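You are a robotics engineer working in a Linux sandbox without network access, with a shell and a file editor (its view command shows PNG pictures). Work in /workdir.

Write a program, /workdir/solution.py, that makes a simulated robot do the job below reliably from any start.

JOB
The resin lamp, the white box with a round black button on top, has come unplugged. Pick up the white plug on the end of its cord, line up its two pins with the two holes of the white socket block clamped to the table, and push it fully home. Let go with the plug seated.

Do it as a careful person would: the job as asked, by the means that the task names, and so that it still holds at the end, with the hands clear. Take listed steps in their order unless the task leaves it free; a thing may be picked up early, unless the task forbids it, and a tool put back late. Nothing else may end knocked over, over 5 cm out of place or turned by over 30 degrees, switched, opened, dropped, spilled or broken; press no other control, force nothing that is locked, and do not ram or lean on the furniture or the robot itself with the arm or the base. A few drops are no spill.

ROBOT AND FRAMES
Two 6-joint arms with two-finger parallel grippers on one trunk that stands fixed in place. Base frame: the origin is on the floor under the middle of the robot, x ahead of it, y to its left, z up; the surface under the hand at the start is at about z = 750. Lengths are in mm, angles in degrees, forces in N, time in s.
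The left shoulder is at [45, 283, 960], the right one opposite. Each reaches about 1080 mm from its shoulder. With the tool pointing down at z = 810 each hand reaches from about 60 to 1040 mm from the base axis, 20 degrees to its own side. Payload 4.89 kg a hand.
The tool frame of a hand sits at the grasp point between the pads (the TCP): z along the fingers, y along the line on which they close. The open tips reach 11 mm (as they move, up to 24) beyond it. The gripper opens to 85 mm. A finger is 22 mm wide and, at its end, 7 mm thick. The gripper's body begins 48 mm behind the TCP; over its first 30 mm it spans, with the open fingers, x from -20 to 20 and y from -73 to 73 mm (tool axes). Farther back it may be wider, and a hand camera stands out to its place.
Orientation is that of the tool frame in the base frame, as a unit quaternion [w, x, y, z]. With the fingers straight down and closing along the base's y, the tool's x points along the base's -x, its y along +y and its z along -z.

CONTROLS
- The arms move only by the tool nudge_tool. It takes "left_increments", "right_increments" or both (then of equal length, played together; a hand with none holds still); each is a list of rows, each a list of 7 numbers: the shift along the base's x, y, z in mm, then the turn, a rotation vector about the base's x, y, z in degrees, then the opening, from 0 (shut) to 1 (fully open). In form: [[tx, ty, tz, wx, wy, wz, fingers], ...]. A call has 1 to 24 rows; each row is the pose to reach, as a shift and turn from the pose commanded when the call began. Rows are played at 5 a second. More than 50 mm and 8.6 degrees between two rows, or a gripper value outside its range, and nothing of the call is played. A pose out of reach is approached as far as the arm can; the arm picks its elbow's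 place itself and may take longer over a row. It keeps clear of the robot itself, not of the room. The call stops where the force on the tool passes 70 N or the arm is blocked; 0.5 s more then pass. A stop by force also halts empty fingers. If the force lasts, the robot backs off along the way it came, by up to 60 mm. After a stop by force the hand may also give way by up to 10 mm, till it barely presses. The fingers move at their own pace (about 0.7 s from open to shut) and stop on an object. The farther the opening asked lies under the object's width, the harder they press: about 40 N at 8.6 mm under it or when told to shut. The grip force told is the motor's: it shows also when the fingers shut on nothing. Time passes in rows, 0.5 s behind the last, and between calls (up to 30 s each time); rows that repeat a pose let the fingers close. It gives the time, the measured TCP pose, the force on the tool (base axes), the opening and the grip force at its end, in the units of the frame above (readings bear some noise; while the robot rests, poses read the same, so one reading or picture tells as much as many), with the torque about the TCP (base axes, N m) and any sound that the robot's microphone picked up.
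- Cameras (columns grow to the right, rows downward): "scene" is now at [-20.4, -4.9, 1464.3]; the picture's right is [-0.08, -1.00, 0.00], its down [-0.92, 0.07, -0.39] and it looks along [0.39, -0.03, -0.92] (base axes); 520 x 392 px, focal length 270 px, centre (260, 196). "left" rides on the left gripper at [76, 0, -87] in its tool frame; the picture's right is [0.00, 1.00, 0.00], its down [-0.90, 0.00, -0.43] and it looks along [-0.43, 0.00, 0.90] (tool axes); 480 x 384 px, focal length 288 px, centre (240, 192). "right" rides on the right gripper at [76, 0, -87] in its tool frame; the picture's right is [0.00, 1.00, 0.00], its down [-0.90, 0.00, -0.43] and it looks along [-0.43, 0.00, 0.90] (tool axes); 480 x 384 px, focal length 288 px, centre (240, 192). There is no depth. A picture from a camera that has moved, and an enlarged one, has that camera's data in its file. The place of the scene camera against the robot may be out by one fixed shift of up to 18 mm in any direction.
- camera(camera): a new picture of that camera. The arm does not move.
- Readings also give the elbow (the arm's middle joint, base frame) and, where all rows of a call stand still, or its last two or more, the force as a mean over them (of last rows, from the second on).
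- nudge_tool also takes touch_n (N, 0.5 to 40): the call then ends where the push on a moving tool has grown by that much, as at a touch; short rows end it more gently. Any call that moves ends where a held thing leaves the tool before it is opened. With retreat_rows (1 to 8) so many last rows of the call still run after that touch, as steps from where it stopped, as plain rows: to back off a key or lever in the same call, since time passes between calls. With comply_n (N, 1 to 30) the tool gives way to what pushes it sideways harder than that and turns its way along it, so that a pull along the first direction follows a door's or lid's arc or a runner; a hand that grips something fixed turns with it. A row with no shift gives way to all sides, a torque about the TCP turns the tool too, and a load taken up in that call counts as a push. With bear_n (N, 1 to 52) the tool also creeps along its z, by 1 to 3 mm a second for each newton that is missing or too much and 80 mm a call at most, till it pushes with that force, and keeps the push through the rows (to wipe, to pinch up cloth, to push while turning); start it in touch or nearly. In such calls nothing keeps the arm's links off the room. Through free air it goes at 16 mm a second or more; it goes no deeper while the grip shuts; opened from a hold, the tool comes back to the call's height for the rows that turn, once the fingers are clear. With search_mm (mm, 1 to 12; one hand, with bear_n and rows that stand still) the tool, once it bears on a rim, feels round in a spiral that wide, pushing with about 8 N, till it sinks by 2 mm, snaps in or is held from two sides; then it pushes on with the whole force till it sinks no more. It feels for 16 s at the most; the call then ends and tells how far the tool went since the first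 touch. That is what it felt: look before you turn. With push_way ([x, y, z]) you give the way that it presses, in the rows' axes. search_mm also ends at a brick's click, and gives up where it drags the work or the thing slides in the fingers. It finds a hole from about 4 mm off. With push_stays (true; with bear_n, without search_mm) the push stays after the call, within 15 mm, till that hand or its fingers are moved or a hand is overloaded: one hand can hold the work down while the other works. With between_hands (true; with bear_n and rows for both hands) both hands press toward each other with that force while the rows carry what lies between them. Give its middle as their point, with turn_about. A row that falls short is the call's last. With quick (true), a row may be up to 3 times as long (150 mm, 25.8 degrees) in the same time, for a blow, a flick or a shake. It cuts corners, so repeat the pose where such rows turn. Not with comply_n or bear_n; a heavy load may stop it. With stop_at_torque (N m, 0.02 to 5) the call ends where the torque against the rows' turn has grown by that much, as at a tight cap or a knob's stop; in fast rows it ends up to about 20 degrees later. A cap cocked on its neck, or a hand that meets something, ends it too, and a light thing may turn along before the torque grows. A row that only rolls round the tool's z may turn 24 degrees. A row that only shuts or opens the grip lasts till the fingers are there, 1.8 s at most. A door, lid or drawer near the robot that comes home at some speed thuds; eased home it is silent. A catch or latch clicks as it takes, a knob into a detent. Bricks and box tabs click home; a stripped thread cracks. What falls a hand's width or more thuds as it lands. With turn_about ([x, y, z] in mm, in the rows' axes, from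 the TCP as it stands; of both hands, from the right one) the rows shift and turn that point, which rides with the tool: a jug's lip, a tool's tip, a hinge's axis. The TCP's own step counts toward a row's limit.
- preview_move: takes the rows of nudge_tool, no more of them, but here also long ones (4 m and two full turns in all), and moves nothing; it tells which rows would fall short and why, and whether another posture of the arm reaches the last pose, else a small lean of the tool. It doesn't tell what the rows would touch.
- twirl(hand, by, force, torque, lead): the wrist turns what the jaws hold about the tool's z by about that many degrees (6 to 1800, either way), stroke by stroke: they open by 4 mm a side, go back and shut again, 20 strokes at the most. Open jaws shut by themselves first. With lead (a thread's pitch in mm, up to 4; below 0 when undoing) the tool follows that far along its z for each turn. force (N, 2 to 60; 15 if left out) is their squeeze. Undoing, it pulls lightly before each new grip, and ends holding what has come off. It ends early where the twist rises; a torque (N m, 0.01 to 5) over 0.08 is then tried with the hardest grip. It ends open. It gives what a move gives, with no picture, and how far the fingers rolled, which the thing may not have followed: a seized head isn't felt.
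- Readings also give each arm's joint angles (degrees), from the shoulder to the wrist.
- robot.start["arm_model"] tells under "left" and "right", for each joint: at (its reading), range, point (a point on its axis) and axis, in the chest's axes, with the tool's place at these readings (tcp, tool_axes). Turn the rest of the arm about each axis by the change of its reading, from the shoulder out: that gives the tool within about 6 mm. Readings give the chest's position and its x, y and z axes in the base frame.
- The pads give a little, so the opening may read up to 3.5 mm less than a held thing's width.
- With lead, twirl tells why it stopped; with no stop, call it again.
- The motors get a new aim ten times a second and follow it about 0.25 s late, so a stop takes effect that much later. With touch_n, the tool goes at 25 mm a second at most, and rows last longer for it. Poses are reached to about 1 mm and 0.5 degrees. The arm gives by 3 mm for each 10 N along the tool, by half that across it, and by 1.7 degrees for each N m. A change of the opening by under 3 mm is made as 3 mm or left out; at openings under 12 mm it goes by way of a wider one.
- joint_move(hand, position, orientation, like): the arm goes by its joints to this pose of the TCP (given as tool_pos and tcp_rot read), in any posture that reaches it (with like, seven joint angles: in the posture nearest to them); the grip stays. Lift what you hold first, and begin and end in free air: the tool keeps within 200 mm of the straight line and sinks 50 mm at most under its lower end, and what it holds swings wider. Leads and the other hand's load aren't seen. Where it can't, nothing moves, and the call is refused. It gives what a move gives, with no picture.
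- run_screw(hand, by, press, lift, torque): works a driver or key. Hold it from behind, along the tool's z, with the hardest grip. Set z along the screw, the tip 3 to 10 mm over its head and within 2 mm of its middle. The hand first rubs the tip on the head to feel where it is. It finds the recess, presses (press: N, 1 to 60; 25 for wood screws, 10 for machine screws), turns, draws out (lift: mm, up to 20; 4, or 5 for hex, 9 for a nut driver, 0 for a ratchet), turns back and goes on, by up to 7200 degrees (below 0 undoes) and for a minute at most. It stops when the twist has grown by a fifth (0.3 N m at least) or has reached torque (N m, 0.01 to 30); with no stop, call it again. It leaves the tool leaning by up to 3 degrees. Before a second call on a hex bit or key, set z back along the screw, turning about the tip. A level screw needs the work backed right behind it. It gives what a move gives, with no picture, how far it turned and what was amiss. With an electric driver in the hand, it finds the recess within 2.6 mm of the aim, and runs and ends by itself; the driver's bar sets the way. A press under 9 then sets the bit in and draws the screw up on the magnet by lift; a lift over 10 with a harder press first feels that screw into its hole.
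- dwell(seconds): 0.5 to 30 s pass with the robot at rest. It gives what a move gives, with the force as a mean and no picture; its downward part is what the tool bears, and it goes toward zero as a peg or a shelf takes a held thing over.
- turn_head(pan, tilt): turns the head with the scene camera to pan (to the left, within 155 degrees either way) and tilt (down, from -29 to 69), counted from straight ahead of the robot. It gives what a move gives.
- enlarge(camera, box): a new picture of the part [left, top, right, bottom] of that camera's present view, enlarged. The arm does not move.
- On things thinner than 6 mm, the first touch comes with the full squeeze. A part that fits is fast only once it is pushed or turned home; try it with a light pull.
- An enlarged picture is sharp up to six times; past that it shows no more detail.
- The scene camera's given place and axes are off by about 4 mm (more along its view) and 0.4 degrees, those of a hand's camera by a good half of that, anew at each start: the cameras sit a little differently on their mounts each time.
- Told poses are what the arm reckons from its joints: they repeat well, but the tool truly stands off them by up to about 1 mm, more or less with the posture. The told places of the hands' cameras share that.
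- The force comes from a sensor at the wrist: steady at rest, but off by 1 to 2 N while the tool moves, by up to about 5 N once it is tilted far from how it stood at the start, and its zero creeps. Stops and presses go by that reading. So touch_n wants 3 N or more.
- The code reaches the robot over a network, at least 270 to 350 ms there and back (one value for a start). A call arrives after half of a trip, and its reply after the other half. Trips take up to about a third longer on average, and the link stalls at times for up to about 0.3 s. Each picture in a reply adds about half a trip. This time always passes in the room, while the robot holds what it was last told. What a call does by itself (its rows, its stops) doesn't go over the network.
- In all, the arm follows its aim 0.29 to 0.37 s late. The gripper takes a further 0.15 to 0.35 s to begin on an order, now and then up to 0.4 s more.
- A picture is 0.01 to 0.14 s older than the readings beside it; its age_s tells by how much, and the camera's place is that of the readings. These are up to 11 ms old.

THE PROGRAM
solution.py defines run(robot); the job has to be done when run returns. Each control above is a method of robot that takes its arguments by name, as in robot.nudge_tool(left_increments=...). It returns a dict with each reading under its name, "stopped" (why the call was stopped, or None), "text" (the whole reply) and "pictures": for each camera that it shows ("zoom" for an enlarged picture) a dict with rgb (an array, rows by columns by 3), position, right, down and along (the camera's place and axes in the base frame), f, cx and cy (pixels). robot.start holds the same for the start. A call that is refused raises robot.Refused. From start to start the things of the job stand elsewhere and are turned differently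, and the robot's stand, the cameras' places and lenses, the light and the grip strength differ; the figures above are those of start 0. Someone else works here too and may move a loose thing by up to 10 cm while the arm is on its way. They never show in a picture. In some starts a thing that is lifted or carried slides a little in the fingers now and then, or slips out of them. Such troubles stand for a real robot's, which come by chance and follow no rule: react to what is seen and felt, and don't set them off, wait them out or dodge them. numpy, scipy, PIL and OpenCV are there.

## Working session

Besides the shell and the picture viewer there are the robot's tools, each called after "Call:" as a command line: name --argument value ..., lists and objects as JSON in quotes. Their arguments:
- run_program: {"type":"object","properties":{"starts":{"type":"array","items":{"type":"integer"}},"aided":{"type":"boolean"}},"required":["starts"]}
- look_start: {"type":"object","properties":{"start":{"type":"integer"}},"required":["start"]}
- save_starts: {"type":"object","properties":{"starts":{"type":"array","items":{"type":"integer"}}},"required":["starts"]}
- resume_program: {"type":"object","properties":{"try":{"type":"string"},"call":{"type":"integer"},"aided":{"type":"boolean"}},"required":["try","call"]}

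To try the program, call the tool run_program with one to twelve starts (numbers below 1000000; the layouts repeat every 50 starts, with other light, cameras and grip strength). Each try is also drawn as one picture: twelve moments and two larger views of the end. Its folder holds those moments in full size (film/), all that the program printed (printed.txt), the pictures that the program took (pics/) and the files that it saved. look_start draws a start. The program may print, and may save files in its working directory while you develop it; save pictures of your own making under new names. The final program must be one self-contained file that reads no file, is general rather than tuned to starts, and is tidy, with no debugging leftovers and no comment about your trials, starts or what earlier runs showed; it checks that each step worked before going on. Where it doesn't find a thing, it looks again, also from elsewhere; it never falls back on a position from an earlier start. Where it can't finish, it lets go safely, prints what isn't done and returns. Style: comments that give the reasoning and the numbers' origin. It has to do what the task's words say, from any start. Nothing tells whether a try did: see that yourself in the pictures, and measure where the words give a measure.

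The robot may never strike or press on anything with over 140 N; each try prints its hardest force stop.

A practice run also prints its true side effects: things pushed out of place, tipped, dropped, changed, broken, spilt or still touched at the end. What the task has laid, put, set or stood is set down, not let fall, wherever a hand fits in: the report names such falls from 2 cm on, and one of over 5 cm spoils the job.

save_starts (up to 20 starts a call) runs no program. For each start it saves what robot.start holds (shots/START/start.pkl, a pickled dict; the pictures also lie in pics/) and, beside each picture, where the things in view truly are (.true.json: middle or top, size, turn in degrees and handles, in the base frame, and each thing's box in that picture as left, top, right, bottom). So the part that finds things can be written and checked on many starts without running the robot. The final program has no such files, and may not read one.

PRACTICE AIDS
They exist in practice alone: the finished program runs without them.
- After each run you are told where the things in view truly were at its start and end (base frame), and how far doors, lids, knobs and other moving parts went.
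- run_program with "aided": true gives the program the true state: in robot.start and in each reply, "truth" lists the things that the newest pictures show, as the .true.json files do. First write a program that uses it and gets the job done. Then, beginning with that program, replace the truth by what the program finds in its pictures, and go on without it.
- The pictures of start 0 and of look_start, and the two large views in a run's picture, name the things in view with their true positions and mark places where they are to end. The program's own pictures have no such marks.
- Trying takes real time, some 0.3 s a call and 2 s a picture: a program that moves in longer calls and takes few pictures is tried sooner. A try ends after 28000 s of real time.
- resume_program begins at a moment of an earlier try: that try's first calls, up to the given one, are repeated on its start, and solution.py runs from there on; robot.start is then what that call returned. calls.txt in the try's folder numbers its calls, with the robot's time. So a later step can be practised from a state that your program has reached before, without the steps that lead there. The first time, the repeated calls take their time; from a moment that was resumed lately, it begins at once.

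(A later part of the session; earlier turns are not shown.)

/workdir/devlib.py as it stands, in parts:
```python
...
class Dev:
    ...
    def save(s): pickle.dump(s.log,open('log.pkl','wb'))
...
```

View /workdir/pics/final_034_sides.png

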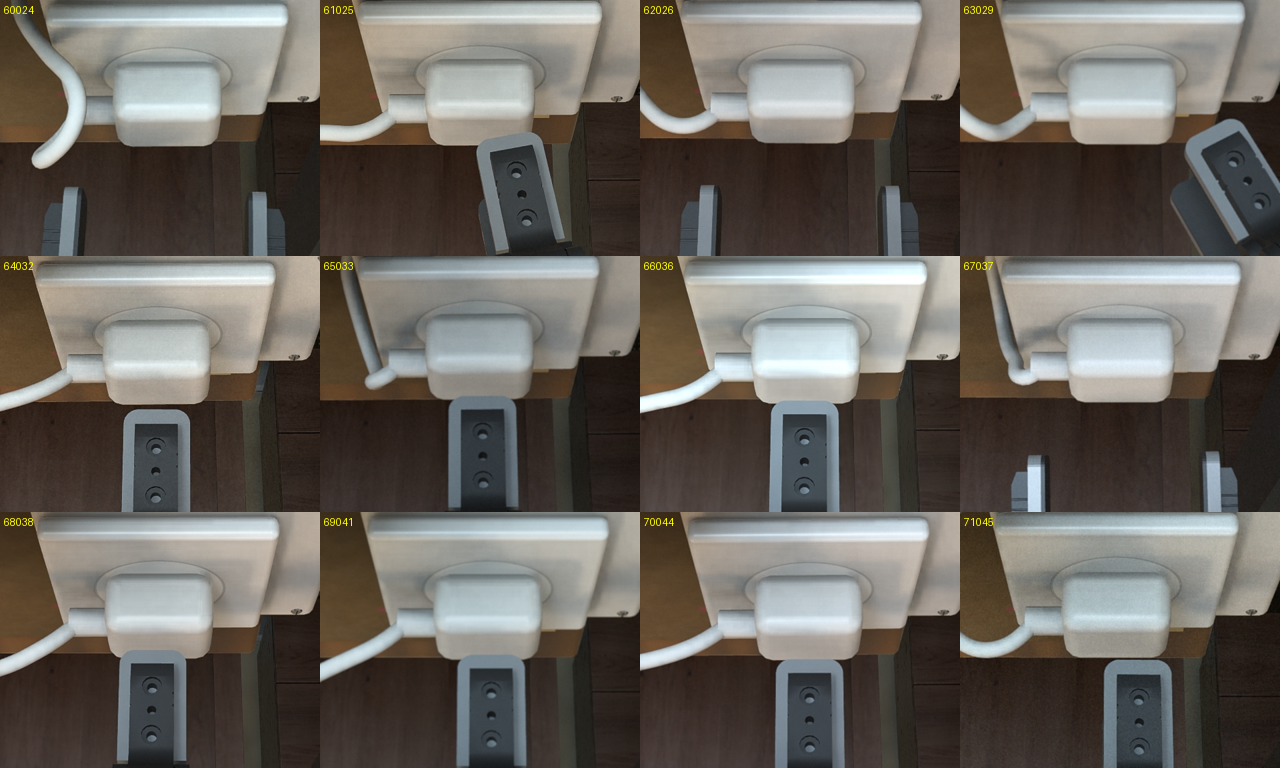

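Call:
run_program --starts '[72001,73003,74005,75008,76009,77014,78015,79017,80019,81020,82023,83027]' --aided false

```text
start 72001: the program ran to its end; ended at 126 s after 73 calls; force stops 0; side effects: none; picture: runs/035_start72001/film.png
truly, at the start (base frame, mm): resin lamp plug middle [393.0, 21.0, 771.0], turned -157.0 degrees; socket middle [305.0, 60.0, 782.0], turned 90.0 degrees; resin lamp button middle [440.0, -140.0, 843.0], slid to -0.0 (shut 0.0, open 2.0); clay roller crank middle [634.0, 193.0, 874.0], turned to 0.0 degrees (shut 0.0, open 360.0); back roller middle [606.0, 145.0, 855.0], turned to 0.0 degrees (shut 0.0, open 360.0); sponge middle [615.0, -35.0, 766.0]; resin lamp middle [405.0, -190.0, 795.0], turned 90.0 degrees; resin lamp drawer middle [442.0, -190.0, 774.0], slid to 0.0 (shut 0.0, open 100.0); rinsing cup middle [675.0, -272.0, 788.0], turned 90.0 degrees; pink polymer clay slab middle [740.0, -30.0, 754.0], turned 96.0 degrees; resin pot lid middle [528.0, -309.0, 779.0], turned 90.0 degrees; resin lamp cord middle [355.0, 0.0, 762.0]; resin pot middle [528.0, -309.0, 765.0], turned 90.0 degrees; green paint pot lid middle [551.0, -369.0, 779.0], turned 90.0 degrees; yellow clay ball middle [634.0, -350.0, 763.0]; green paint pot middle [551.0, -369.0, 765.0], turned 90.0 degrees
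truly, at the end (base frame, mm): resin lamp plug middle [305.0, 60.0, 796.0], turned 90.0 degrees; socket middle [305.0, 60.0, 782.0], turned 90.0 degrees; resin lamp cord middle [349.0, -3.0, 770.0]; paint brush middle [376.0, -584.0, 837.0], turned 90.0 degrees; paint brush middle [334.0, -599.0, 838.0], turned 91.0 degrees; paint brush middle [341.0, -556.0, 837.0], turned 90.0 degrees; resin lamp button middle [440.0, -140.0, 843.0], slid to -0.0 (shut 0.0, open 2.0); brush cup middle [350.0, -580.0, 795.0], turned 90.0 degrees; ball modelling tool middle [538.0, -684.0, 825.0], turned 116.0 degrees; resin lamp middle [405.0, -190.0, 795.0], turned 90.0 degrees; glass tool jar middle [540.0, -689.0, 809.0], turned 111.0 degrees; yellow paint pot lid middle [535.0, -550.0, 779.0], turned 90.0 degrees; banding wheel plate middle [385.0, -415.0, 800.0], turned to -0.0 degrees (shut 0.0, open 360.0); resin lamp drawer middle [442.0, -190.0, 774.0], slid to 0.0 (shut 0.0, open 100.0); yellow paint pot middle [535.0, -550.0, 765.0], turned 90.0 degrees; red paint pot lid middle [562.0, -492.0, 779.0], turned 90.0 degrees
truly, parts that move: resin lamp button slides from 0 (shut) to 2 (open) mm: -0 at the start, -0 to -0 on the way, -0 at the end; clay roller crank turns from 0 (shut) to 360 (open) degrees: 0 at the start, 0 to 0 on the way, 0 at the end; back roller turns from 0 (shut) to 360 (open) degrees: 0 at the start, 0 to 0 on the way, 0 at the end; resin lamp drawer slides from 0 (shut) to 100 (open) mm: 0 at the start, 0 to 0 on the way, 0 at the end; banding wheel plate turns from 0 (shut) to 360 (open) degrees: -0 at the start, -0 to -0 on the way, -0 at the end
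The plug is home.

start 73003: the program ran to its end; ended at 133 s after 71 calls; force stops 0; side effects: none; picture: runs/035_start73003/film.png
truly, at the start (base frame, mm): resin lamp plug middle [303.0, -17.0, 771.0], turned -17.0 degrees; socket middle [305.0, 60.0, 782.0], turned 90.0 degrees; clay roller crank middle [634.0, 193.0, 874.0], turned to 0.0 degrees (shut 0.0, open 360.0); resin lamp button middle [440.0, -140.0, 843.0], slid to -0.0 (shut 0.0, open 2.0); back roller middle [606.0, 145.0, 855.0], turned to 0.0 degrees (shut 0.0, open 360.0); resin lamp middle [405.0, -190.0, 795.0], turned 90.0 degrees; resin lamp drawer middle [442.0, -190.0, 774.0], slid to 0.0 (shut 0.0, open 100.0); resin pot lid middle [528.0, -309.0, 779.0], turned 90.0 degrees; rinsing cup middle [675.0, -272.0, 788.0], turned 90.0 degrees; resin pot middle [528.0, -309.0, 765.0], turned 90.0 degrees; resin lamp cord middle [339.0, -80.0, 803.0]; sponge middle [615.0, -35.0, 766.0]; green paint pot lid middle [551.0, -369.0, 779.0], turned 90.0 degrees; green paint pot middle [551.0, -369.0, 765.0], turned 90.0 degrees; yellow clay ball middle [634.0, -350.0, 763.0]; banding wheel plate middle [385.0, -415.0, 800.0], turned to -0.0 degrees (shut 0.0, open 360.0)
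truly, at the end (base frame, mm): resin lamp plug middle [305.0, 60.0, 796.0], turned 90.0 degrees; socket middle [305.0, 60.0, 782.0], turned 90.0 degrees; resin lamp cord middle [399.0, 3.0, 797.0]; paint brush middle [376.0, -585.0, 837.0], turned 90.0 degrees; paint brush middle [334.0, -600.0, 838.0], turned 91.0 degrees; paint brush middle [341.0, -556.0, 837.0], turned 90.0 degrees; brush cup middle [350.0, -580.0, 795.0], turned 90.0 degrees; ball modelling tool middle [537.0, -684.0, 825.0], turned 116.0 degrees; resin lamp middle [405.0, -190.0, 795.0], turned 90.0 degrees; glass tool jar middle [540.0, -689.0, 809.0], turned 111.0 degrees; yellow paint pot lid middle [535.0, -550.0, 779.0], turned 90.0 degrees; banding wheel plate middle [385.0, -415.0, 800.0], turned to -0.0 degrees (shut 0.0, open 360.0); resin lamp drawer middle [442.0, -190.0, 774.0], slid to 0.0 (shut 0.0, open 100.0); yellow paint pot middle [535.0, -550.0, 765.0], turned 90.0 degrees; red paint pot lid middle [562.0, -492.0, 779.0], turned 90.0 degrees; blue paint pot lid middle [522.0, -438.0, 779.0], turned 90.0 degrees
truly, parts that move: clay roller crank turns from 0 (shut) to 360 (open) degrees: 0 at the start, 0 to 0 on the way, 0 at the end; resin lamp button slides from 0 (shut) to 2 (open) mm: -0 at the start, -0 to -0 on the way, -0 at the end; back roller turns from 0 (shut) to 360 (open) degrees: 0 at the start, 0 to 0 on the way, 0 at the end; resin lamp drawer slides from 0 (shut) to 100 (open) mm: 0 at the start, 0 to 0 on the way, 0 at the end; banding wheel plate turns from 0 (shut) to 360 (open) degrees: -0 at the start, -0 to -0 on the way, -0 at the end
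The plug is home.

start 74005: the program ran to its end; ended at 139 s after 72 calls; force stops 0; side effects: none; picture: runs/035_start74005/film.png
truly, at the start (base frame, mm): resin lamp plug middle [358.0, 28.0, 768.0], turned -91.0 degrees; socket middle [305.0, 110.0, 782.0], turned 90.0 degrees; resin lamp button middle [440.0, -90.0, 843.0], slid to -0.0 (shut 0.0, open 2.0); clay roller crank middle [634.0, 243.0, 874.0], turned to 0.0 degrees (shut 0.0, open 360.0); back roller middle [606.0, 195.0, 855.0], turned to 0.0 degrees (shut 0.0, open 360.0); resin lamp middle [405.0, -140.0, 795.0], turned 90.0 degrees; resin lamp drawer middle [442.0, -140.0, 774.0], slid to 0.0 (shut 0.0, open 100.0); sponge middle [615.0, 15.0, 766.0]; resin pot lid middle [528.0, -259.0, 779.0], turned 90.0 degrees; rinsing cup middle [675.0, -222.0, 788.0], turned 90.0 degrees; resin pot middle [528.0, -259.0, 765.0], turned 90.0 degrees; green paint pot lid middle [551.0, -319.0, 779.0], turned 90.0 degrees; pink polymer clay slab middle [740.0, 20.0, 754.0], turned 96.0 degrees; yellow clay ball middle [634.0, -300.0, 763.0]; green paint pot middle [551.0, -319.0, 765.0], turned 90.0 degrees; resin lamp cord middle [313.0, -3.0, 779.0]
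truly, at the end (base frame, mm): resin lamp plug middle [305.0, 110.0, 796.0], turned 90.0 degrees; socket middle [305.0, 110.0, 782.0], turned 90.0 degrees; resin lamp cord middle [368.0, 27.0, 822.0]; paint brush middle [376.0, -535.0, 837.0], turned 90.0 degrees; resin lamp button middle [440.0, -90.0, 843.0], slid to -0.0 (shut 0.0, open 2.0); paint brush middle [334.0, -550.0, 838.0], turned 91.0 degrees; paint brush middle [341.0, -506.0, 837.0], turned 90.0 degrees; resin lamp middle [405.0, -140.0, 795.0], turned 90.0 degrees; ball modelling tool middle [537.0, -634.0, 825.0], turned 116.0 degrees; cone modelling tool middle [547.0, -627.0, 826.0], turned 129.0 degrees; brush cup middle [350.0, -530.0, 795.0], turned 90.0 degrees; glass tool jar middle [540.0, -639.0, 809.0], turned 111.0 degrees; resin lamp drawer middle [442.0, -140.0, 774.0], slid to 0.0 (shut 0.0, open 100.0); yellow paint pot lid middle [535.0, -500.0, 779.0], turned 90.0 degrees; short white cord middle [417.0, -705.0, 751.0]; small paint pot lid middle [454.0, -729.0, 760.0], turned 90.0 degrees
truly, parts that move: resin lamp button slides from 0 (shut) to 2 (open) mm: -0 at the start, -0 to -0 on the way, -0 at the end; clay roller crank turns from 0 (shut) to 360 (open) degrees: 0 at the start, 0 to 0 on the way, 0 at the end; back roller turns from 0 (shut) to 360 (open) degrees: 0 at the start, 0 to 0 on the way, 0 at the end; resin lamp drawer slides from 0 (shut) to 100 (open) mm: 0 at the start, 0 to 0 on the way, 0 at the end; banding wheel plate turns from 0 (shut) to 360 (open) degrees: -0 at the start, -0 to -0 on the way, -0 at the end
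The plug is home.

start 75008: the program ran to its end; ended at 124 s after 70 calls; force stops 0; side effects: none; picture: runs/035_start75008/film.png
truly, at the start (base frame, mm): resin lamp plug middle [393.0, 71.0, 771.0], turned 170.0 degrees; socket middle [305.0, 110.0, 782.0], turned 90.0 degrees; back roller middle [606.0, 195.0, 855.0], turned to 0.0 degrees (shut 0.0, open 360.0); resin lamp button middle [440.0, -90.0, 843.0], slid to -0.0 (shut 0.0, open 2.0); clay roller crank middle [634.0, 243.0, 874.0], turned to 0.0 degrees (shut 0.0, open 360.0); sponge middle [615.0, 15.0, 766.0]; resin lamp middle [405.0, -140.0, 795.0], turned 90.0 degrees; pink polymer clay slab middle [740.0, 20.0, 754.0], turned 96.0 degrees; resin lamp drawer middle [442.0, -140.0, 774.0], slid to 0.0 (shut 0.0, open 100.0); resin lamp cord middle [359.0, 49.0, 761.0]; rinsing cup middle [675.0, -222.0, 788.0], turned 90.0 degrees; resin pot lid middle [528.0, -259.0, 779.0], turned 90.0 degrees; resin pot middle [528.0, -259.0, 765.0], turned 90.0 degrees
truly, at the end (base frame, mm): resin lamp plug middle [305.0, 110.0, 796.0], turned 90.0 degrees; socket middle [305.0, 110.0, 782.0], turned 90.0 degrees; resin lamp cord middle [349.0, 49.0, 769.0]; paint brush middle [376.0, -535.0, 837.0], turned 90.0 degrees; paint brush middle [334.0, -550.0, 838.0], turned 91.0 degrees; paint brush middle [341.0, -506.0, 837.0], turned 90.0 degrees; resin lamp button middle [440.0, -90.0, 843.0], slid to -0.0 (shut 0.0, open 2.0); ball modelling tool middle [537.0, -634.0, 825.0], turned 116.0 degrees; brush cup middle [350.0, -530.0, 795.0], turned 90.0 degrees; glass tool jar middle [540.0, -639.0, 809.0], turned 111.0 degrees; resin lamp middle [405.0, -140.0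, 795.0], turned 90.0 degrees; back roller middle [606.0, 195.0, 855.0], turned to 0.0 degrees (shut 0.0, open 360.0); yellow paint pot lid middle [535.0, -500.0, 779.0], turned 90.0 degrees; short white cord middle [417.0, -705.0, 751.0]; small paint pot lid middle [454.0, -729.0, 760.0], turned 90.0 degrees; white cord middle [405.0, -717.0, 751.0]
truly, parts that move: back roller turns from 0 (shut) to 360 (open) degrees: 0 at the start, 0 to 0 on the way, 0 at the end; resin lamp button slides from 0 (shut) to 2 (open) mm: -0 at the start, -0 to -0 on the way, -0 at the end; clay roller crank turns from 0 (shut) to 360 (open) degrees: 0 at the start, 0 to 0 on the way, 0 at the end; resin lamp drawer slides from 0 (shut) to 100 (open) mm: 0 at the start, 0 to 0 on the way, 0 at the end; banding wheel plate turns from 0 (shut) to 360 (open) degrees: -0 at the start, -0 to -0 on the way, -0 at the end
The plug is home.

start 76009: the program ran to its end; ended at 133 s after 72 calls; force stops 0; side effects: none; picture: runs/035_start76009/film.png
truly, at the start (base frame, mm): resin lamp plug middle [544.0, -137.0, 771.0], turned 2.0 degrees; socket middle [305.0, 60.0, 782.0], turned 90.0 degrees; clay roller crank middle [634.0, 193.0, 874.0], turned to 0.0 degrees (shut 0.0, open 360.0); back roller middle [606.0, 145.0, 855.0], turned to 0.0 degrees (shut 0.0, open 360.0); rinsing cup middle [675.0, -272.0, 788.0], turned 90.0 degrees; yellow clay ball middle [634.0, -350.0, 763.0]; clay disc middle [740.0, -390.0, 754.0], turned 90.0 degrees; clay disc middle [740.0, -320.0, 754.0], turned 90.0 degrees; green paint pot lid middle [551.0, -369.0, 779.0], turned 90.0 degrees; green paint pot middle [551.0, -369.0, 765.0], turned 90.0 degrees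; red paint pot lid middle [562.0, -492.0, 779.0], turned 90.0 degrees; resin pot lid middle [528.0, -309.0, 779.0], turned 90.0 degrees; blue paint pot lid middle [522.0, -438.0, 779.0], turned 90.0 degrees; dry clay tile middle [690.0, -515.0, 754.0], turned 98.0 degrees; red paint pot middle [562.0, -492.0, 765.0], turned 90.0 degrees; blue paint pot middle [522.0, -438.0, 765.0], turned 90.0 degrees
truly, at the end (base frame, mm): resin lamp plug middle [305.0, 60.0, 796.0], turned 90.0 degrees; socket middle [305.0, 60.0, 782.0], turned 90.0 degrees; resin lamp cord middle [373.0, -4.0, 792.0]; paint brush middle [376.0, -584.0, 837.0], turned 90.0 degrees; paint brush middle [334.0, -599.0, 838.0], turned 91.0 degrees; paint brush middle [341.0, -556.0, 837.0], turned 90.0 degrees; resin lamp button middle [435.0, -138.0, 843.0], slid to -0.0 (shut 0.0, open 2.0); brush cup middle [350.0, -580.0, 795.0], turned 90.0 degrees; ball modelling tool middle [538.0, -684.0, 825.0], turned 116.0 degrees; resin lamp middle [402.0, -189.0, 795.0], turned 92.0 degrees; glass tool jar middle [540.0, -689.0, 809.0], turned 111.0 degrees; yellow paint pot lid middle [535.0, -550.0, 779.0], turned 90.0 degrees; banding wheel plate middle [385.0, -415.0, 800.0], turned to -0.0 degrees (shut 0.0, open 360.0); yellow paint pot middle [535.0, -550.0, 765.0], turned 90.0 degrees; resin lamp drawer middle [440.0, -188.0, 774.0], slid to 0.0 (shut 0.0, open 100.0); red paint pot lid middle [562.0, -492.0, 779.0], turned 90.0 degrees
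truly, parts that move: clay roller crank turns from 0 (shut) to 360 (open) degrees: 0 at the start, 0 to 0 on the way, 0 at the end; back roller turns from 0 (shut) to 360 (open) degrees: 0 at the start, 0 to 0 on the way, 0 at the end; banding wheel plate turns from 0 (shut) to 360 (open) degrees: -0 at the start, -0 to -0 on the way, -0 at the end; resin lamp drawer slides from 0 (shut) to 100 (open) mm: 0 at the start, 0 to 0 on the way, 0 at the end; resin lamp button slides from 0 (shut) to 2 (open) mm: -0 at the start, -0 to -0 on the way, -0 at the end
The plug is home.

start 77014: the program ran to its end; ended at 127 s after 73 calls; force stops 0; side effects: none; picture: runs/035_start77014/film.png
truly, at the start (base frame, mm): resin lamp plug middle [443.0, -29.0, 771.0], turned 178.0 degrees; socket middle [355.0, 10.0, 782.0], turned 90.0 degrees; resin lamp button middle [490.0, -190.0, 843.0], slid to -0.0 (shut 0.0, open 2.0); sponge middle [665.0, -85.0, 766.0]; resin lamp middle [455.0, -240.0, 795.0], turned 90.0 degrees; resin lamp drawer middle [492.0, -240.0, 774.0], slid to 0.0 (shut 0.0, open 100.0); back roller middle [656.0, 95.0, 855.0], turned to 0.0 degrees (shut 0.0, open 360.0); clay roller crank middle [684.0, 143.0, 874.0], turned to 0.0 degrees (shut 0.0, open 360.0); rinsing cup middle [725.0, -322.0, 788.0], turned 90.0 degrees; resin pot lid middle [578.0, -359.0, 779.0], turned 90.0 degrees; pink polymer clay slab middle [790.0, -80.0, 754.0], turned 96.0 degrees; resin pot middle [578.0, -359.0, 765.0], turned 90.0 degrees; resin lamp cord middle [408.0, -50.0, 761.0]; green paint pot lid middle [601.0, -419.0, 779.0], turned 90.0 degrees; yellow clay ball middle [684.0, -400.0, 763.0]; green paint pot middle [601.0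, -419.0, 765.0], turned 90.0 degrees
truly, at the end (base frame, mm): resin lamp plug middle [355.0, 10.0, 796.0], turned 90.0 degrees; socket middle [355.0, 10.0, 782.0], turned 90.0 degrees; resin lamp cord middle [399.0, -52.0, 770.0]; paint brush middle [391.0, -606.0, 837.0], turned 90.0 degrees; paint brush middle [426.0, -635.0, 837.0], turned 90.0 degrees; paint brush middle [384.0, -650.0, 838.0], turned 91.0 degrees; resin lamp button middle [490.0, -190.0, 843.0], slid to -0.0 (shut 0.0, open 2.0); brush cup middle [400.0, -630.0, 795.0], turned 90.0 degrees; banding wheel plate middle [435.0, -465.0, 800.0], turned to -0.0 degrees (shut 0.0, open 360.0); resin lamp middle [455.0, -240.0, 795.0], turned 90.0 degrees; ball modelling tool middle [587.0, -734.0, 825.0], turned 116.0 degrees; cone modelling tool middle [597.0, -727.0, 826.0], turned 129.0 degrees; yellow paint pot lid middle [585.0, -600.0, 779.0], turned 90.0 degrees; banding wheel middle [435.0, -465.0, 770.0], turned 90.0 degrees; resin lamp drawer middle [492.0, -240.0, 774.0], slid to 0.0 (shut 0.0, open 100.0); clay roller crank middle [684.0, 143.0, 874.0], turned to 0.0 degrees (shut 0.0, open 360.0)
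truly, parts that move: resin lamp button slides from 0 (shut) to 2 (open) mm: -0 at the start, -0 to -0 on the way, -0 at the end; resin lamp drawer slides from 0 (shut) to 100 (open) mm: 0 at the start, 0 to 0 on the way, 0 at the end; back roller turns from 0 (shut) to 360 (open) degrees: 0 at the start, 0 to 0 on the way, 0 at the end; clay roller crank turns from 0 (shut) to 360 (open) degrees: 0 at the start, 0 to 0 on the way, 0 at the end; banding wheel plate turns from 0 (shut) to 360 (open) degrees: -0 at the start, -0 to -0 on the way, -0 at the end
The plug is home.

start 78015: the program ran to its end; ended at 131 s after 72 calls; force stops 0; side effects: none; picture: runs/035_start78015/film.png
truly, at the start (base frame, mm): resin lamp plug middle [496.0, -11.0, 771.0], turned -83.0 degrees; socket middle [305.0, 60.0, 782.0], turned 90.0 degrees; clay roller crank middle [634.0, 193.0, 874.0], turned to 0.0 degrees (shut 0.0, open 360.0); rinsing cup middle [675.0, -272.0, 788.0], turned 90.0 degrees; back roller middle [606.0, 145.0, 855.0], turned to 0.0 degrees (shut 0.0, open 360.0); resin lamp button middle [440.0, -140.0, 843.0], slid to -0.0 (shut 0.0, open 2.0); resin pot lid middle [528.0, -309.0, 779.0], turned 90.0 degrees; yellow clay ball middle [634.0, -350.0, 763.0]; clay disc middle [739.0, -321.0, 754.0], turned 90.0 degrees; resin pot middle [528.0, -309.0, 765.0], turned 90.0 degrees; green paint pot lid middle [551.0, -369.0, 779.0], turned 90.0 degrees; sponge middle [615.0, -35.0, 766.0]; green paint pot middle [551.0, -369.0, 765.0], turned 90.0 degrees; pink polymer clay slab middle [740.0, -30.0, 754.0], turned 96.0 degrees; clay disc middle [740.0, -391.0, 754.0], turned 90.0 degrees; resin lamp middle [405.0,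 -190.0, 795.0], turned 90.0 degrees
truly, at the end (base frame, mm): resin lamp plug middle [305.0, 60.0, 796.0], turned 90.0 degrees; socket middle [305.0, 60.0, 782.0], turned 90.0 degrees; resin lamp cord middle [360.0, -11.0, 784.0]; paint brush middle [376.0, -585.0, 837.0], turned 90.0 degrees; paint brush middle [334.0, -600.0, 838.0], turned 91.0 degrees; paint brush middle [341.0, -556.0, 837.0], turned 90.0 degrees; resin lamp button middle [440.0, -140.0, 843.0], slid to -0.0 (shut 0.0, open 2.0); brush cup middle [350.0, -580.0, 795.0], turned 90.0 degrees; ball modelling tool middle [537.0, -684.0, 825.0], turned 116.0 degrees; resin lamp middle [405.0, -190.0, 795.0], turned 90.0 degrees; glass tool jar middle [540.0, -689.0, 809.0], turned 111.0 degrees; yellow paint pot lid middle [535.0, -550.0, 779.0], turned 90.0 degrees; banding wheel plate middle [385.0, -415.0, 800.0], turned to -0.0 degrees (shut 0.0, open 360.0); resin lamp drawer middle [442.0, -190.0, 774.0], slid to 0.0 (shut 0.0, open 100.0); yellow paint pot middle [535.0, -550.0, 765.0], turned 90.0 degrees; red paint pot lid middle [562.0, -492.0, 779.0], turned 90.0 degrees
truly, parts that move: clay roller crank turns from 0 (shut) to 360 (open) degrees: 0 at the start, 0 to 0 on the way, 0 at the end; back roller turns from 0 (shut) to 360 (open) degrees: 0 at the start, 0 to 0 on the way, 0 at the end; resin lamp button slides from 0 (shut) to 2 (open) mm: -0 at the start, -0 to -0 on the way, -0 at the end; banding wheel plate turns from 0 (shut) to 360 (open) degrees: -0 at the start, -0 to -0 on the way, -0 at the end; resin lamp drawer slides from 0 (shut) to 100 (open) mm: 0 at the start, 0 to 0 on the way, 0 at the end
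The plug is home.

start 79017: the program ran to its end; ended at 152 s after 78 calls; force stops 0; side effects: none; picture: runs/035_start79017/film.png
truly, at the start (base frame, mm): resin lamp plug middle [583.0, -189.0, 771.0], turned 159.0 degrees; socket middle [355.0, 10.0, 782.0], turned 90.0 degrees; clay roller crank middle [684.0, 143.0, 874.0], turned to 0.0 degrees (shut 0.0, open 360.0); resin lamp button middle [490.0, -190.0, 843.0], slid to -0.0 (shut 0.0, open 2.0); back roller middle [656.0, 95.0, 855.0], turned to 0.0 degrees (shut 0.0, open 360.0); resin lamp middle [455.0, -240.0, 795.0], turned 90.0 degrees; resin pot lid middle [578.0, -359.0, 779.0], turned 90.0 degrees; banding wheel plate middle [435.0, -465.0, 800.0], turned to -0.0 degrees (shut 0.0, open 360.0); green paint pot lid middle [601.0, -419.0, 779.0], turned 90.0 degrees; resin pot middle [578.0, -359.0, 765.0], turned 90.0 degrees; resin lamp drawer middle [492.0, -240.0, 774.0], slid to 0.0 (shut 0.0, open 100.0); blue paint pot lid middle [572.0, -488.0, 779.0], turned 90.0 degrees; green paint pot middle [601.0, -419.0, 765.0], turned 90.0 degrees; banding wheel middle [435.0, -465.0, 770.0], turned 90.0 degrees; blue paint pot middle [572.0, -488.0, 765.0], turned 90.0 degrees; yellow clay ball middle [684.0, -400.0, 763.0]
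truly, at the end (base frame, mm): resin lamp plug middle [355.0, 10.0, 796.0], turned 90.0 degrees; socket middle [355.0, 10.0, 782.0], turned 90.0 degrees; resin lamp cord middle [434.0, -50.0, 774.0]; paint brush middle [391.0, -606.0, 837.0], turned 90.0 degrees; paint brush middle [426.0, -634.0, 837.0], turned 90.0 degrees; paint brush middle [384.0, -649.0, 838.0], turned 91.0 degrees; resin lamp button middle [490.0, -190.0, 843.0], slid to -0.0 (shut 0.0, open 2.0); resin lamp middle [455.0, -240.0, 795.0], turned 90.0 degrees; brush cup middle [400.0, -630.0, 795.0], turned 90.0 degrees; banding wheel plate middle [435.0, -465.0, 800.0], turned to -0.0 degrees (shut 0.0, open 360.0); resin lamp drawer middle [492.0, -240.0, 774.0], slid to 0.0 (shut 0.0, open 100.0); ball modelling tool middle [588.0, -734.0, 825.0], turned 116.0 degrees; cone modelling tool middle [597.0, -727.0, 826.0], turned 129.0 degrees; yellow paint pot lid middle [585.0, -600.0, 779.0], turned 90.0 degrees; banding wheel middle [435.0, -465.0, 770.0], turned 90.0 degrees; blue paint pot lid middle [572.0, -488.0, 779.0], turned 90.0 degrees
truly, parts that move: clay roller crank turns from 0 (shut) to 360 (open) degrees: 0 at the start, 0 to 0 on the way, 0 at the end; resin lamp button slides from 0 (shut) to 2 (open) mm: -0 at the start, -0 to -0 on the way, -0 at the end; back roller turns from 0 (shut) to 360 (open) degrees: 0 at the start, 0 to 0 on the way, 0 at the end; banding wheel plate turns from 0 (shut) to 360 (open) degrees: -0 at the start, -0 to -0 on the way, -0 at the end; resin lamp drawer slides from 0 (shut) to 100 (open) mm: 0 at the start, 0 to 0 on the way, 0 at the end
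The plug is home.

start 80019: the program ran to its end; ended at 204 s after 112 calls; force stops 0; side effects: none; picture: runs/035_start80019/film.png
truly, at the start (base frame, mm): resin lamp plug middle [498.0, 34.0, 767.0], turned 120.0 degrees; socket middle [305.0, 110.0, 782.0], turned 90.0 degrees; clay roller crank middle [634.0, 243.0, 874.0], turned to 0.0 degrees (shut 0.0, open 360.0); back roller middle [606.0, 195.0, 855.0], turned to 0.0 degrees (shut 0.0, open 360.0); rinsing cup middle [675.0, -222.0, 788.0], turned 90.0 degrees; resin pot lid middle [528.0, -259.0, 779.0], turned 90.0 degrees; resin lamp middle [405.0, -140.0, 795.0], turned 90.0 degrees; resin lamp drawer middle [442.0, -140.0, 774.0], slid to 0.0 (shut 0.0, open 100.0); resin pot middle [528.0, -259.0, 765.0], turned 90.0 degrees; sponge middle [615.0, 15.0, 766.0]; green paint pot lid middle [551.0, -319.0, 779.0], turned 90.0 degrees; yellow clay ball middle [634.0, -300.0, 763.0]; green paint pot middle [551.0, -319.0, 765.0], turned 90.0 degrees; clay disc middle [739.0, -271.0, 754.0], turned 90.0 degrees; resin lamp cord middle [461.0, 46.0, 759.0]; pink polymer clay slab middle [740.0, 20.0, 754.0], turned 96.0 degrees
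truly, at the end (base frame, mm): resin lamp plug middle [305.0, 110.0, 796.0], turned -90.0 degrees; socket middle [305.0, 110.0, 782.0], turned 90.0 degrees; resin lamp cord middle [303.0, 32.0, 795.0]; paint brush middle [376.0, -535.0, 837.0], turned 90.0 degrees; paint brush middle [334.0, -550.0, 838.0], turned 91.0 degrees; paint brush middle [341.0, -506.0, 837.0], turned 90.0 degrees; ball modelling tool middle [537.0, -634.0, 825.0], turned 116.0 degrees; cone modelling tool middle [547.0, -627.0, 826.0], turned 129.0 degrees; brush cup middle [350.0, -530.0, 795.0], turned 90.0 degrees; resin lamp middle [405.0, -140.0, 795.0], turned 90.0 degrees; glass tool jar middle [540.0, -639.0, 809.0], turned 111.0 degrees; resin lamp drawer middle [442.0, -140.0, 774.0], slid to 0.0 (shut 0.0, open 100.0); yellow paint pot lid middle [535.0, -500.0, 779.0], turned 90.0 degrees; short white cord middle [417.0, -705.0, 751.0]; small paint pot lid middle [454.0, -729.0, 760.0], turned 90.0 degrees; white cord middle [405.0, -717.0, 751.0]
truly, parts that move: clay roller crank turns from 0 (shut) to 360 (open) degrees: 0 at the start, 0 to 0 on the way, 0 at the end; back roller turns from 0 (shut) to 360 (open) degrees: 0 at the start, 0 to 0 on the way, 0 at the end; resin lamp drawer slides from 0 (shut) to 100 (open) mm: 0 at the start, 0 to 0 on the way, 0 at the end; banding wheel plate turns from 0 (shut) to 360 (open) degrees: -0 at the start, -0 to -0 on the way, -0 at the end; resin lamp button slides from 0 (shut) to 2 (open) mm: -0 at the start, -0 to -0 on the way, -0 at the end
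The plug is home.

start 81020: the program ran to its end; ended at 120 s after 69 calls; force stops 0; side effects: none; picture: runs/035_start81020/film.png
truly, at the start (base frame, mm): resin lamp plug middle [468.0, -1.0, 771.0], turned -72.0 degrees; socket middle [305.0, 10.0, 782.0], turned 90.0 degrees; clay roller crank middle [634.0, 143.0, 874.0], turned to 0.0 degrees (shut 0.0, open 360.0); back roller middle [606.0, 95.0, 855.0], turned to 0.0 degrees (shut 0.0, open 360.0); resin lamp button middle [440.0, -190.0, 843.0], slid to -0.0 (shut 0.0, open 2.0); rinsing cup middle [675.0, -322.0, 788.0], turned 90.0 degrees; resin pot lid middle [528.0, -359.0, 779.0], turned 90.0 degrees; resin lamp middle [405.0, -240.0, 795.0], turned 90.0 degrees; resin lamp drawer middle [442.0, -240.0, 774.0], slid to 0.0 (shut 0.0, open 100.0); green paint pot lid middle [551.0, -419.0, 779.0], turned 90.0 degrees; yellow clay ball middle [634.0, -400.0, 763.0]; sponge middle [615.0, -85.0, 766.0]; green paint pot middle [551.0, -419.0, 765.0], turned 90.0 degrees; blue paint pot lid middle [522.0, -488.0, 779.0], turned 90.0 degrees; clay disc middle [739.0, -371.0, 754.0], turned 90.0 degrees; banding wheel plate middle [385.0, -465.0, 800.0], turned to -0.0 degrees (shut 0.0, open 360.0)
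truly, at the end (base frame, mm): resin lamp plug middle [305.0, 10.0, 796.0], turned 90.0 degrees; socket middle [305.0, 10.0, 782.0], turned 90.0 degrees; resin lamp cord middle [349.0, -51.0, 769.0]; paint brush middle [376.0, -635.0, 837.0], turned 90.0 degrees; paint brush middle [341.0, -606.0, 837.0], turned 90.0 degrees; paint brush middle [334.0, -650.0, 838.0], turned 91.0 degrees; resin lamp button middle [440.0, -190.0, 843.0], slid to -0.0 (shut 0.0, open 2.0); brush cup middle [350.0, -630.0, 795.0], turned 90.0 degrees; resin lamp middle [405.0, -240.0, 795.0], turned 90.0 degrees; banding wheel plate middle [385.0, -465.0, 800.0], turned to -0.0 degrees (shut 0.0, open 360.0); ball modelling tool middle [537.0, -734.0, 825.0], turned 116.0 degrees; cone modelling tool middle [547.0, -727.0, 826.0], turned 129.0 degrees; yellow paint pot lid middle [535.0, -600.0, 779.0], turned 90.0 degrees; resin lamp drawer middle [442.0, -240.0, 774.0], slid to 0.0 (shut 0.0, open 100.0); glass tool jar middle [540.0, -739.0, 809.0], turned 111.0 degrees; blue paint pot lid middle [522.0, -488.0, 779.0], turned 90.0 degrees
truly, parts that move: clay roller crank turns from 0 (shut) to 360 (open) degrees: 0 at the start, 0 to 0 on the way, 0 at the end; back roller turns from 0 (shut) to 360 (open) degrees: 0 at the start, 0 to 0 on the way, 0 at the end; resin lamp button slides from 0 (shut) to 2 (open) mm: -0 at the start, -0 to -0 on the way, -0 at the end; resin lamp drawer slides from 0 (shut) to 100 (open) mm: 0 at the start, 0 to 0 on the way, 0 at the end; banding wheel plate turns from 0 (shut) to 360 (open) degrees: -0 at the start, -0 to -0 on the way, -0 at the end
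The plug is home.

start 82023: the program ran to its end; ended at 185 s after 103 calls; force stops 0; side effects: none; picture: runs/035_start82023/film.png
truly, at the start (base frame, mm): resin lamp plug middle [488.0, -54.0, 771.0], turned -131.0 degrees; socket middle [355.0, 10.0, 782.0], turned 90.0 degrees; clay roller crank middle [684.0, 143.0, 874.0], turned to 0.0 degrees (shut 0.0, open 360.0); back roller middle [656.0, 95.0, 855.0], turned to 0.0 degrees (shut 0.0, open 360.0); rinsing cup middle [725.0, -322.0, 788.0], turned 90.0 degrees; green paint pot lid middle [601.0, -419.0, 779.0], turned 90.0 degrees; resin pot lid middle [578.0, -359.0, 779.0], turned 90.0 degrees; yellow clay ball middle [684.0, -400.0, 763.0]; green paint pot middle [601.0, -419.0, 765.0], turned 90.0 degrees; blue paint pot lid middle [572.0, -488.0, 779.0], turned 90.0 degrees; clay disc middle [790.0, -370.0, 754.0], turned 90.0 degrees; blue paint pot middle [572.0, -488.0, 765.0], turned 90.0 degrees; red paint pot lid middle [612.0, -542.0, 779.0], turned 90.0 degrees; clay disc middle [790.0, -440.0, 754.0], turned 90.0 degrees; red paint pot middle [612.0, -542.0, 765.0], turned 90.0 degrees; resin lamp drawer middle [492.0, -240.0, 774.0], slid to 0.0 (shut 0.0, open 100.0)
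truly, at the end (base frame, mm): resin lamp plug middle [355.0, 10.0, 796.0], turned 90.0 degrees; socket middle [355.0, 10.0, 782.0], turned 90.0 degrees; resin lamp cord middle [400.0, -52.0, 768.0]; paint brush middle [391.0, -606.0, 837.0], turned 90.0 degrees; paint brush middle [426.0, -634.0, 837.0], turned 90.0 degrees; paint brush middle [384.0, -649.0, 838.0], turned 91.0 degrees; resin lamp button middle [490.0, -190.0, 843.0], slid to -0.0 (shut 0.0, open 2.0); brush cup middle [400.0, -630.0, 795.0], turned 90.0 degrees; resin lamp middle [455.0, -240.0, 795.0], turned 90.0 degrees; banding wheel plate middle [435.0, -465.0, 800.0], turned to -0.0 degrees (shut 0.0, open 360.0); ball modelling tool middle [588.0, -734.0, 825.0], turned 116.0 degrees; cone modelling tool middle [597.0, -727.0, 826.0], turned 129.0 degrees; resin lamp drawer middle [492.0, -240.0, 774.0], slid to 0.0 (shut 0.0, open 100.0); yellow paint pot lid middle [585.0, -600.0, 779.0], turned 90.0 degrees; banding wheel middle [435.0, -465.0, 770.0], turned 90.0 degrees; blue paint pot lid middle [572.0, -488.0, 779.0], turned 90.0 degrees
truly, parts that move: clay roller crank turns from 0 (shut) to 360 (open) degrees: 0 at the start, 0 to 0 on the way, 0 at the end; back roller turns from 0 (shut) to 360 (open) degrees: 0 at the start, 0 to 0 on the way, 0 at the end; resin lamp drawer slides from 0 (shut) to 100 (open) mm: 0 at the start, 0 to 0 on the way, 0 at the end; banding wheel plate turns from 0 (shut) to 360 (open) degrees: -0 at the start, -0 to -0 on the way, -0 at the end; resin lamp button slides from 0 (shut) to 2 (open) mm: -0 at the start, -0 to -0 on the way, -0 at the end
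Starting over: the plug slipped out of the fingers.
The plug is home.

start 83027: the program ran to its end; ended at 120 s after 69 calls; force stops 0; side effects: none; picture: runs/035_start83027/film.png
truly, at the start (base frame, mm): resin lamp plug middle [394.0, 71.0, 771.0], turned -158.0 degrees; socket middle [305.0, 110.0, 782.0], turned 90.0 degrees; resin lamp button middle [440.0, -90.0, 843.0], slid to -0.0 (shut 0.0, open 2.0); back roller middle [606.0, 195.0, 855.0], turned to 0.0 degrees (shut 0.0, open 360.0); sponge middle [615.0, 15.0, 766.0]; clay roller crank middle [634.0, 243.0, 874.0], turned to 0.0 degrees (shut 0.0, open 360.0); resin lamp middle [405.0, -140.0, 795.0], turned 90.0 degrees; resin lamp drawer middle [442.0, -140.0, 774.0], slid to 0.0 (shut 0.0, open 100.0); pink polymer clay slab middle [740.0, 20.0, 754.0], turned 96.0 degrees; resin lamp cord middle [355.0, 50.0, 762.0]; rinsing cup middle [675.0, -222.0, 788.0], turned 90.0 degrees; resin pot lid middle [528.0, -259.0, 779.0], turned 90.0 degrees; resin pot middle [528.0, -259.0, 765.0], turned 90.0 degrees; green paint pot lid middle [551.0, -319.0, 779.0], turned 90.0 degrees; yellow clay ball middle [634.0, -300.0, 763.0]; green paint pot middle [551.0, -319.0, 765.0], turned 90.0 degrees
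truly, at the end (base frame, mm): resin lamp plug middle [305.0, 110.0, 796.0], turned 90.0 degrees; socket middle [305.0, 110.0, 782.0], turned 90.0 degrees; resin lamp cord middle [350.0, 46.0, 770.0]; paint brush middle [376.0, -535.0, 837.0], turned 90.0 degrees; paint brush middle [334.0, -550.0, 838.0], turned 91.0 degrees; paint brush middle [341.0, -506.0, 837.0], turned 90.0 degrees; resin lamp button middle [440.0, -90.0, 843.0], slid to -0.0 (shut 0.0, open 2.0); ball modelling tool middle [537.0, -634.0, 825.0], turned 116.0 degrees; cone modelling tool middle [547.0, -627.0, 826.0], turned 129.0 degrees; brush cup middle [350.0, -530.0, 795.0], turned 90.0 degrees; resin lamp middle [405.0, -140.0, 795.0], turned 90.0 degrees; glass tool jar middle [540.0, -639.0, 809.0], turned 111.0 degrees; back roller middle [606.0, 195.0, 855.0], turned to 0.0 degrees (shut 0.0, open 360.0); resin lamp drawer middle [442.0, -140.0, 774.0], slid to 0.0 (shut 0.0, open 100.0); yellow paint pot lid middle [535.0, -500.0, 779.0], turned 90.0 degrees; short white cord middle [417.0, -705.0, 751.0]
truly, parts that move: resin lamp button slides from 0 (shut) to 2 (open) mm: -0 at the start, -0 to -0 on the way, -0 at the end; back roller turns from 0 (shut) to 360 (open) degrees: 0 at the start, 0 to 0 on the way, 0 at the end; clay roller crank turns from 0 (shut) to 360 (open) degrees: 0 at the start, 0 to 0 on the way, 0 at the end; resin lamp drawer slides from 0 (shut) to 100 (open) mm: 0 at the start, 0 to 0 on the way, 0 at the end; banding wheel plate turns from 0 (shut) to 360 (open) degrees: -0 at the start, -0 to -0 on the way, -0 at the end
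The plug is home.
```

```bash
cd /workdir && python - <<'E'
import glob,os
from PIL import Image, ImageDraw
runs=sorted(glob.glob('runs/035_start*'))
W,H=320,256
im=Image.new('RGB',(4*W,3*H))
for i,r in enumerate(runs):
    z=sorted(glob.glob(r+'/pics/*_zoom.png'))[-1]
    p=Image.open(z).convert('RGB').resize((W,H)).rotate(180)
    ImageDraw.Draw(p).text((4,4),r.split('start')[1],fill=(255,255,0))
    im.paste(p,((i%4)*W,(i//4)*H))
im.save('pics/final_035_sides.png')
E
cmp solution.py solution_final_034.py.bak && echo "unchanged since run 034"; grep -c "DEV TRACE" solution.py
```

```text
unchanged since run 034
0
```

View /workdir/pics/final_035_sides.png

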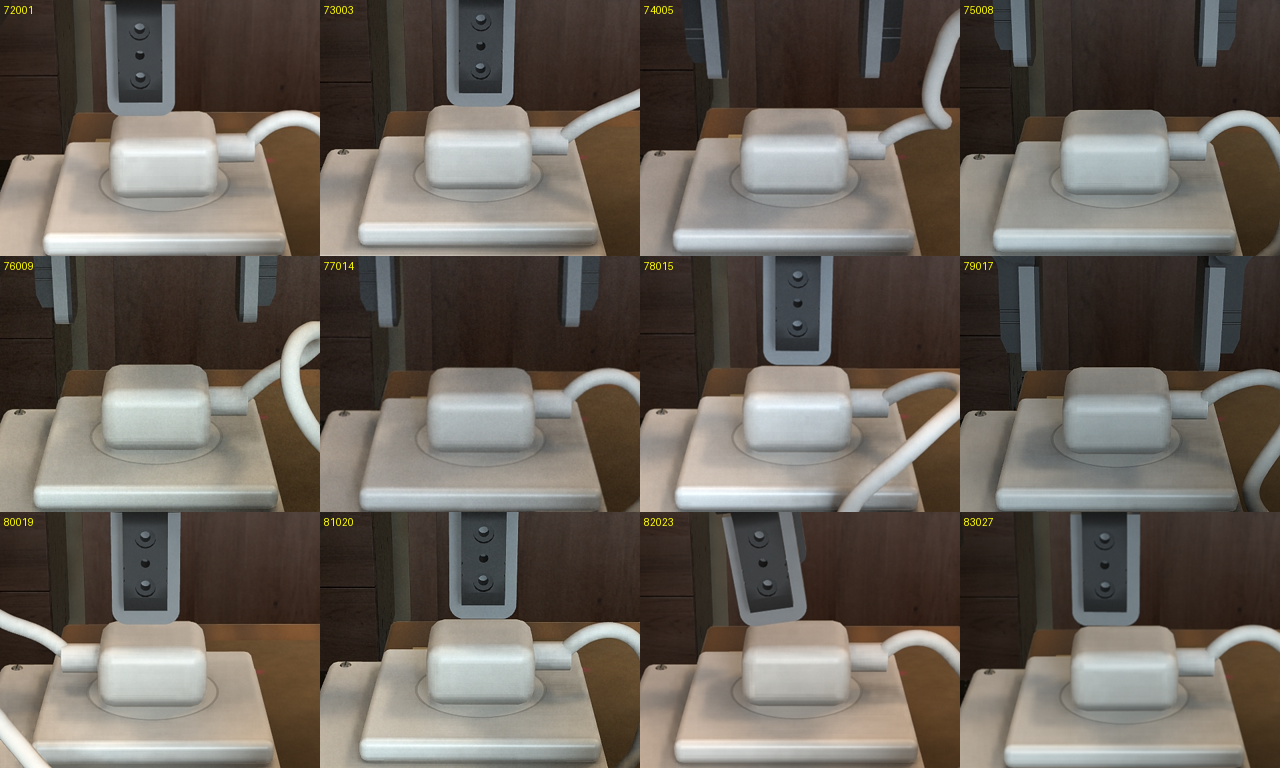

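View /workdir/runs/035_start82023/film.png

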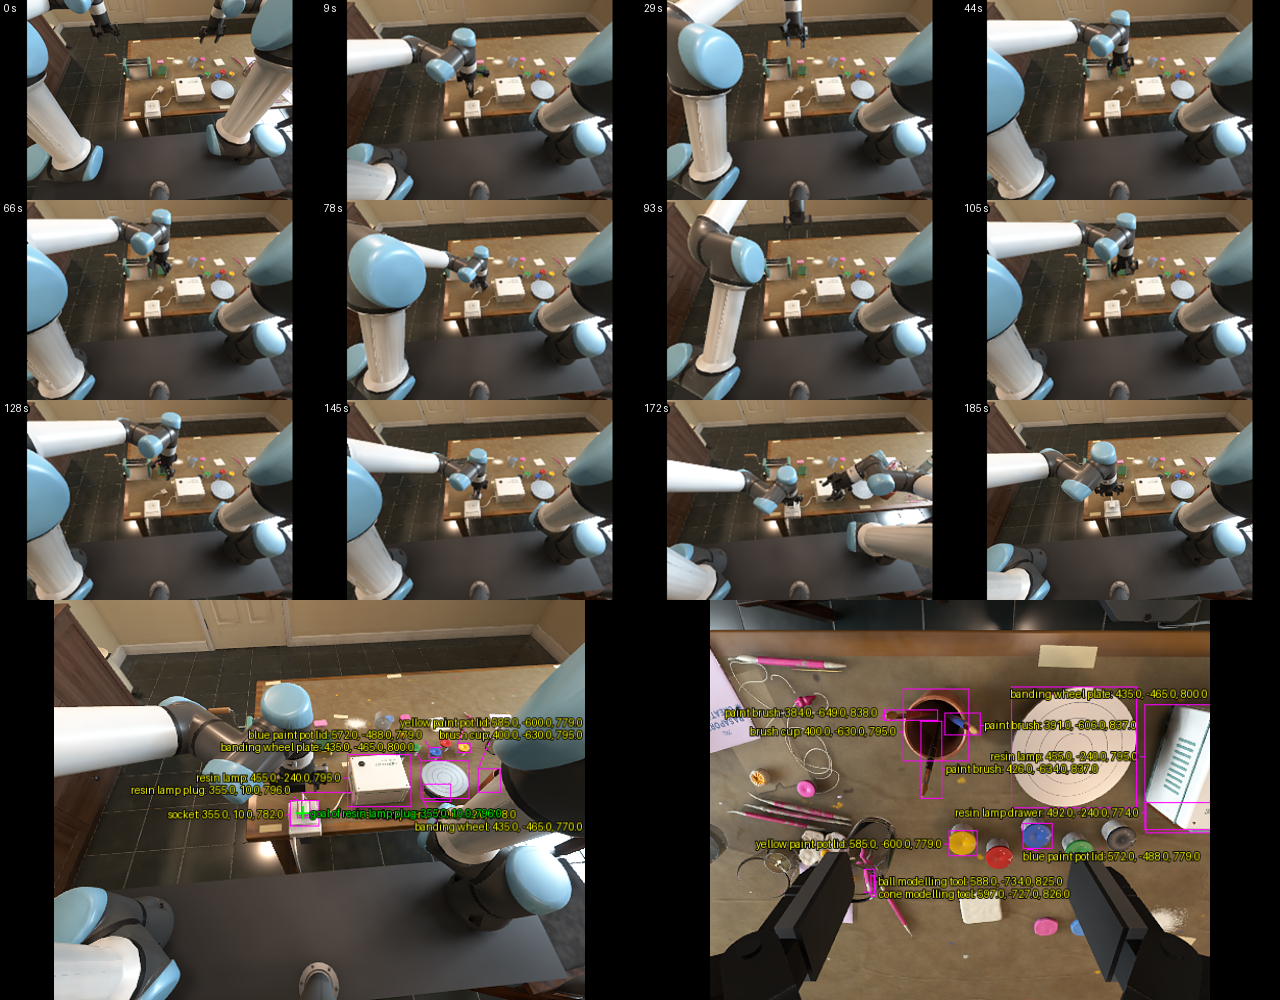

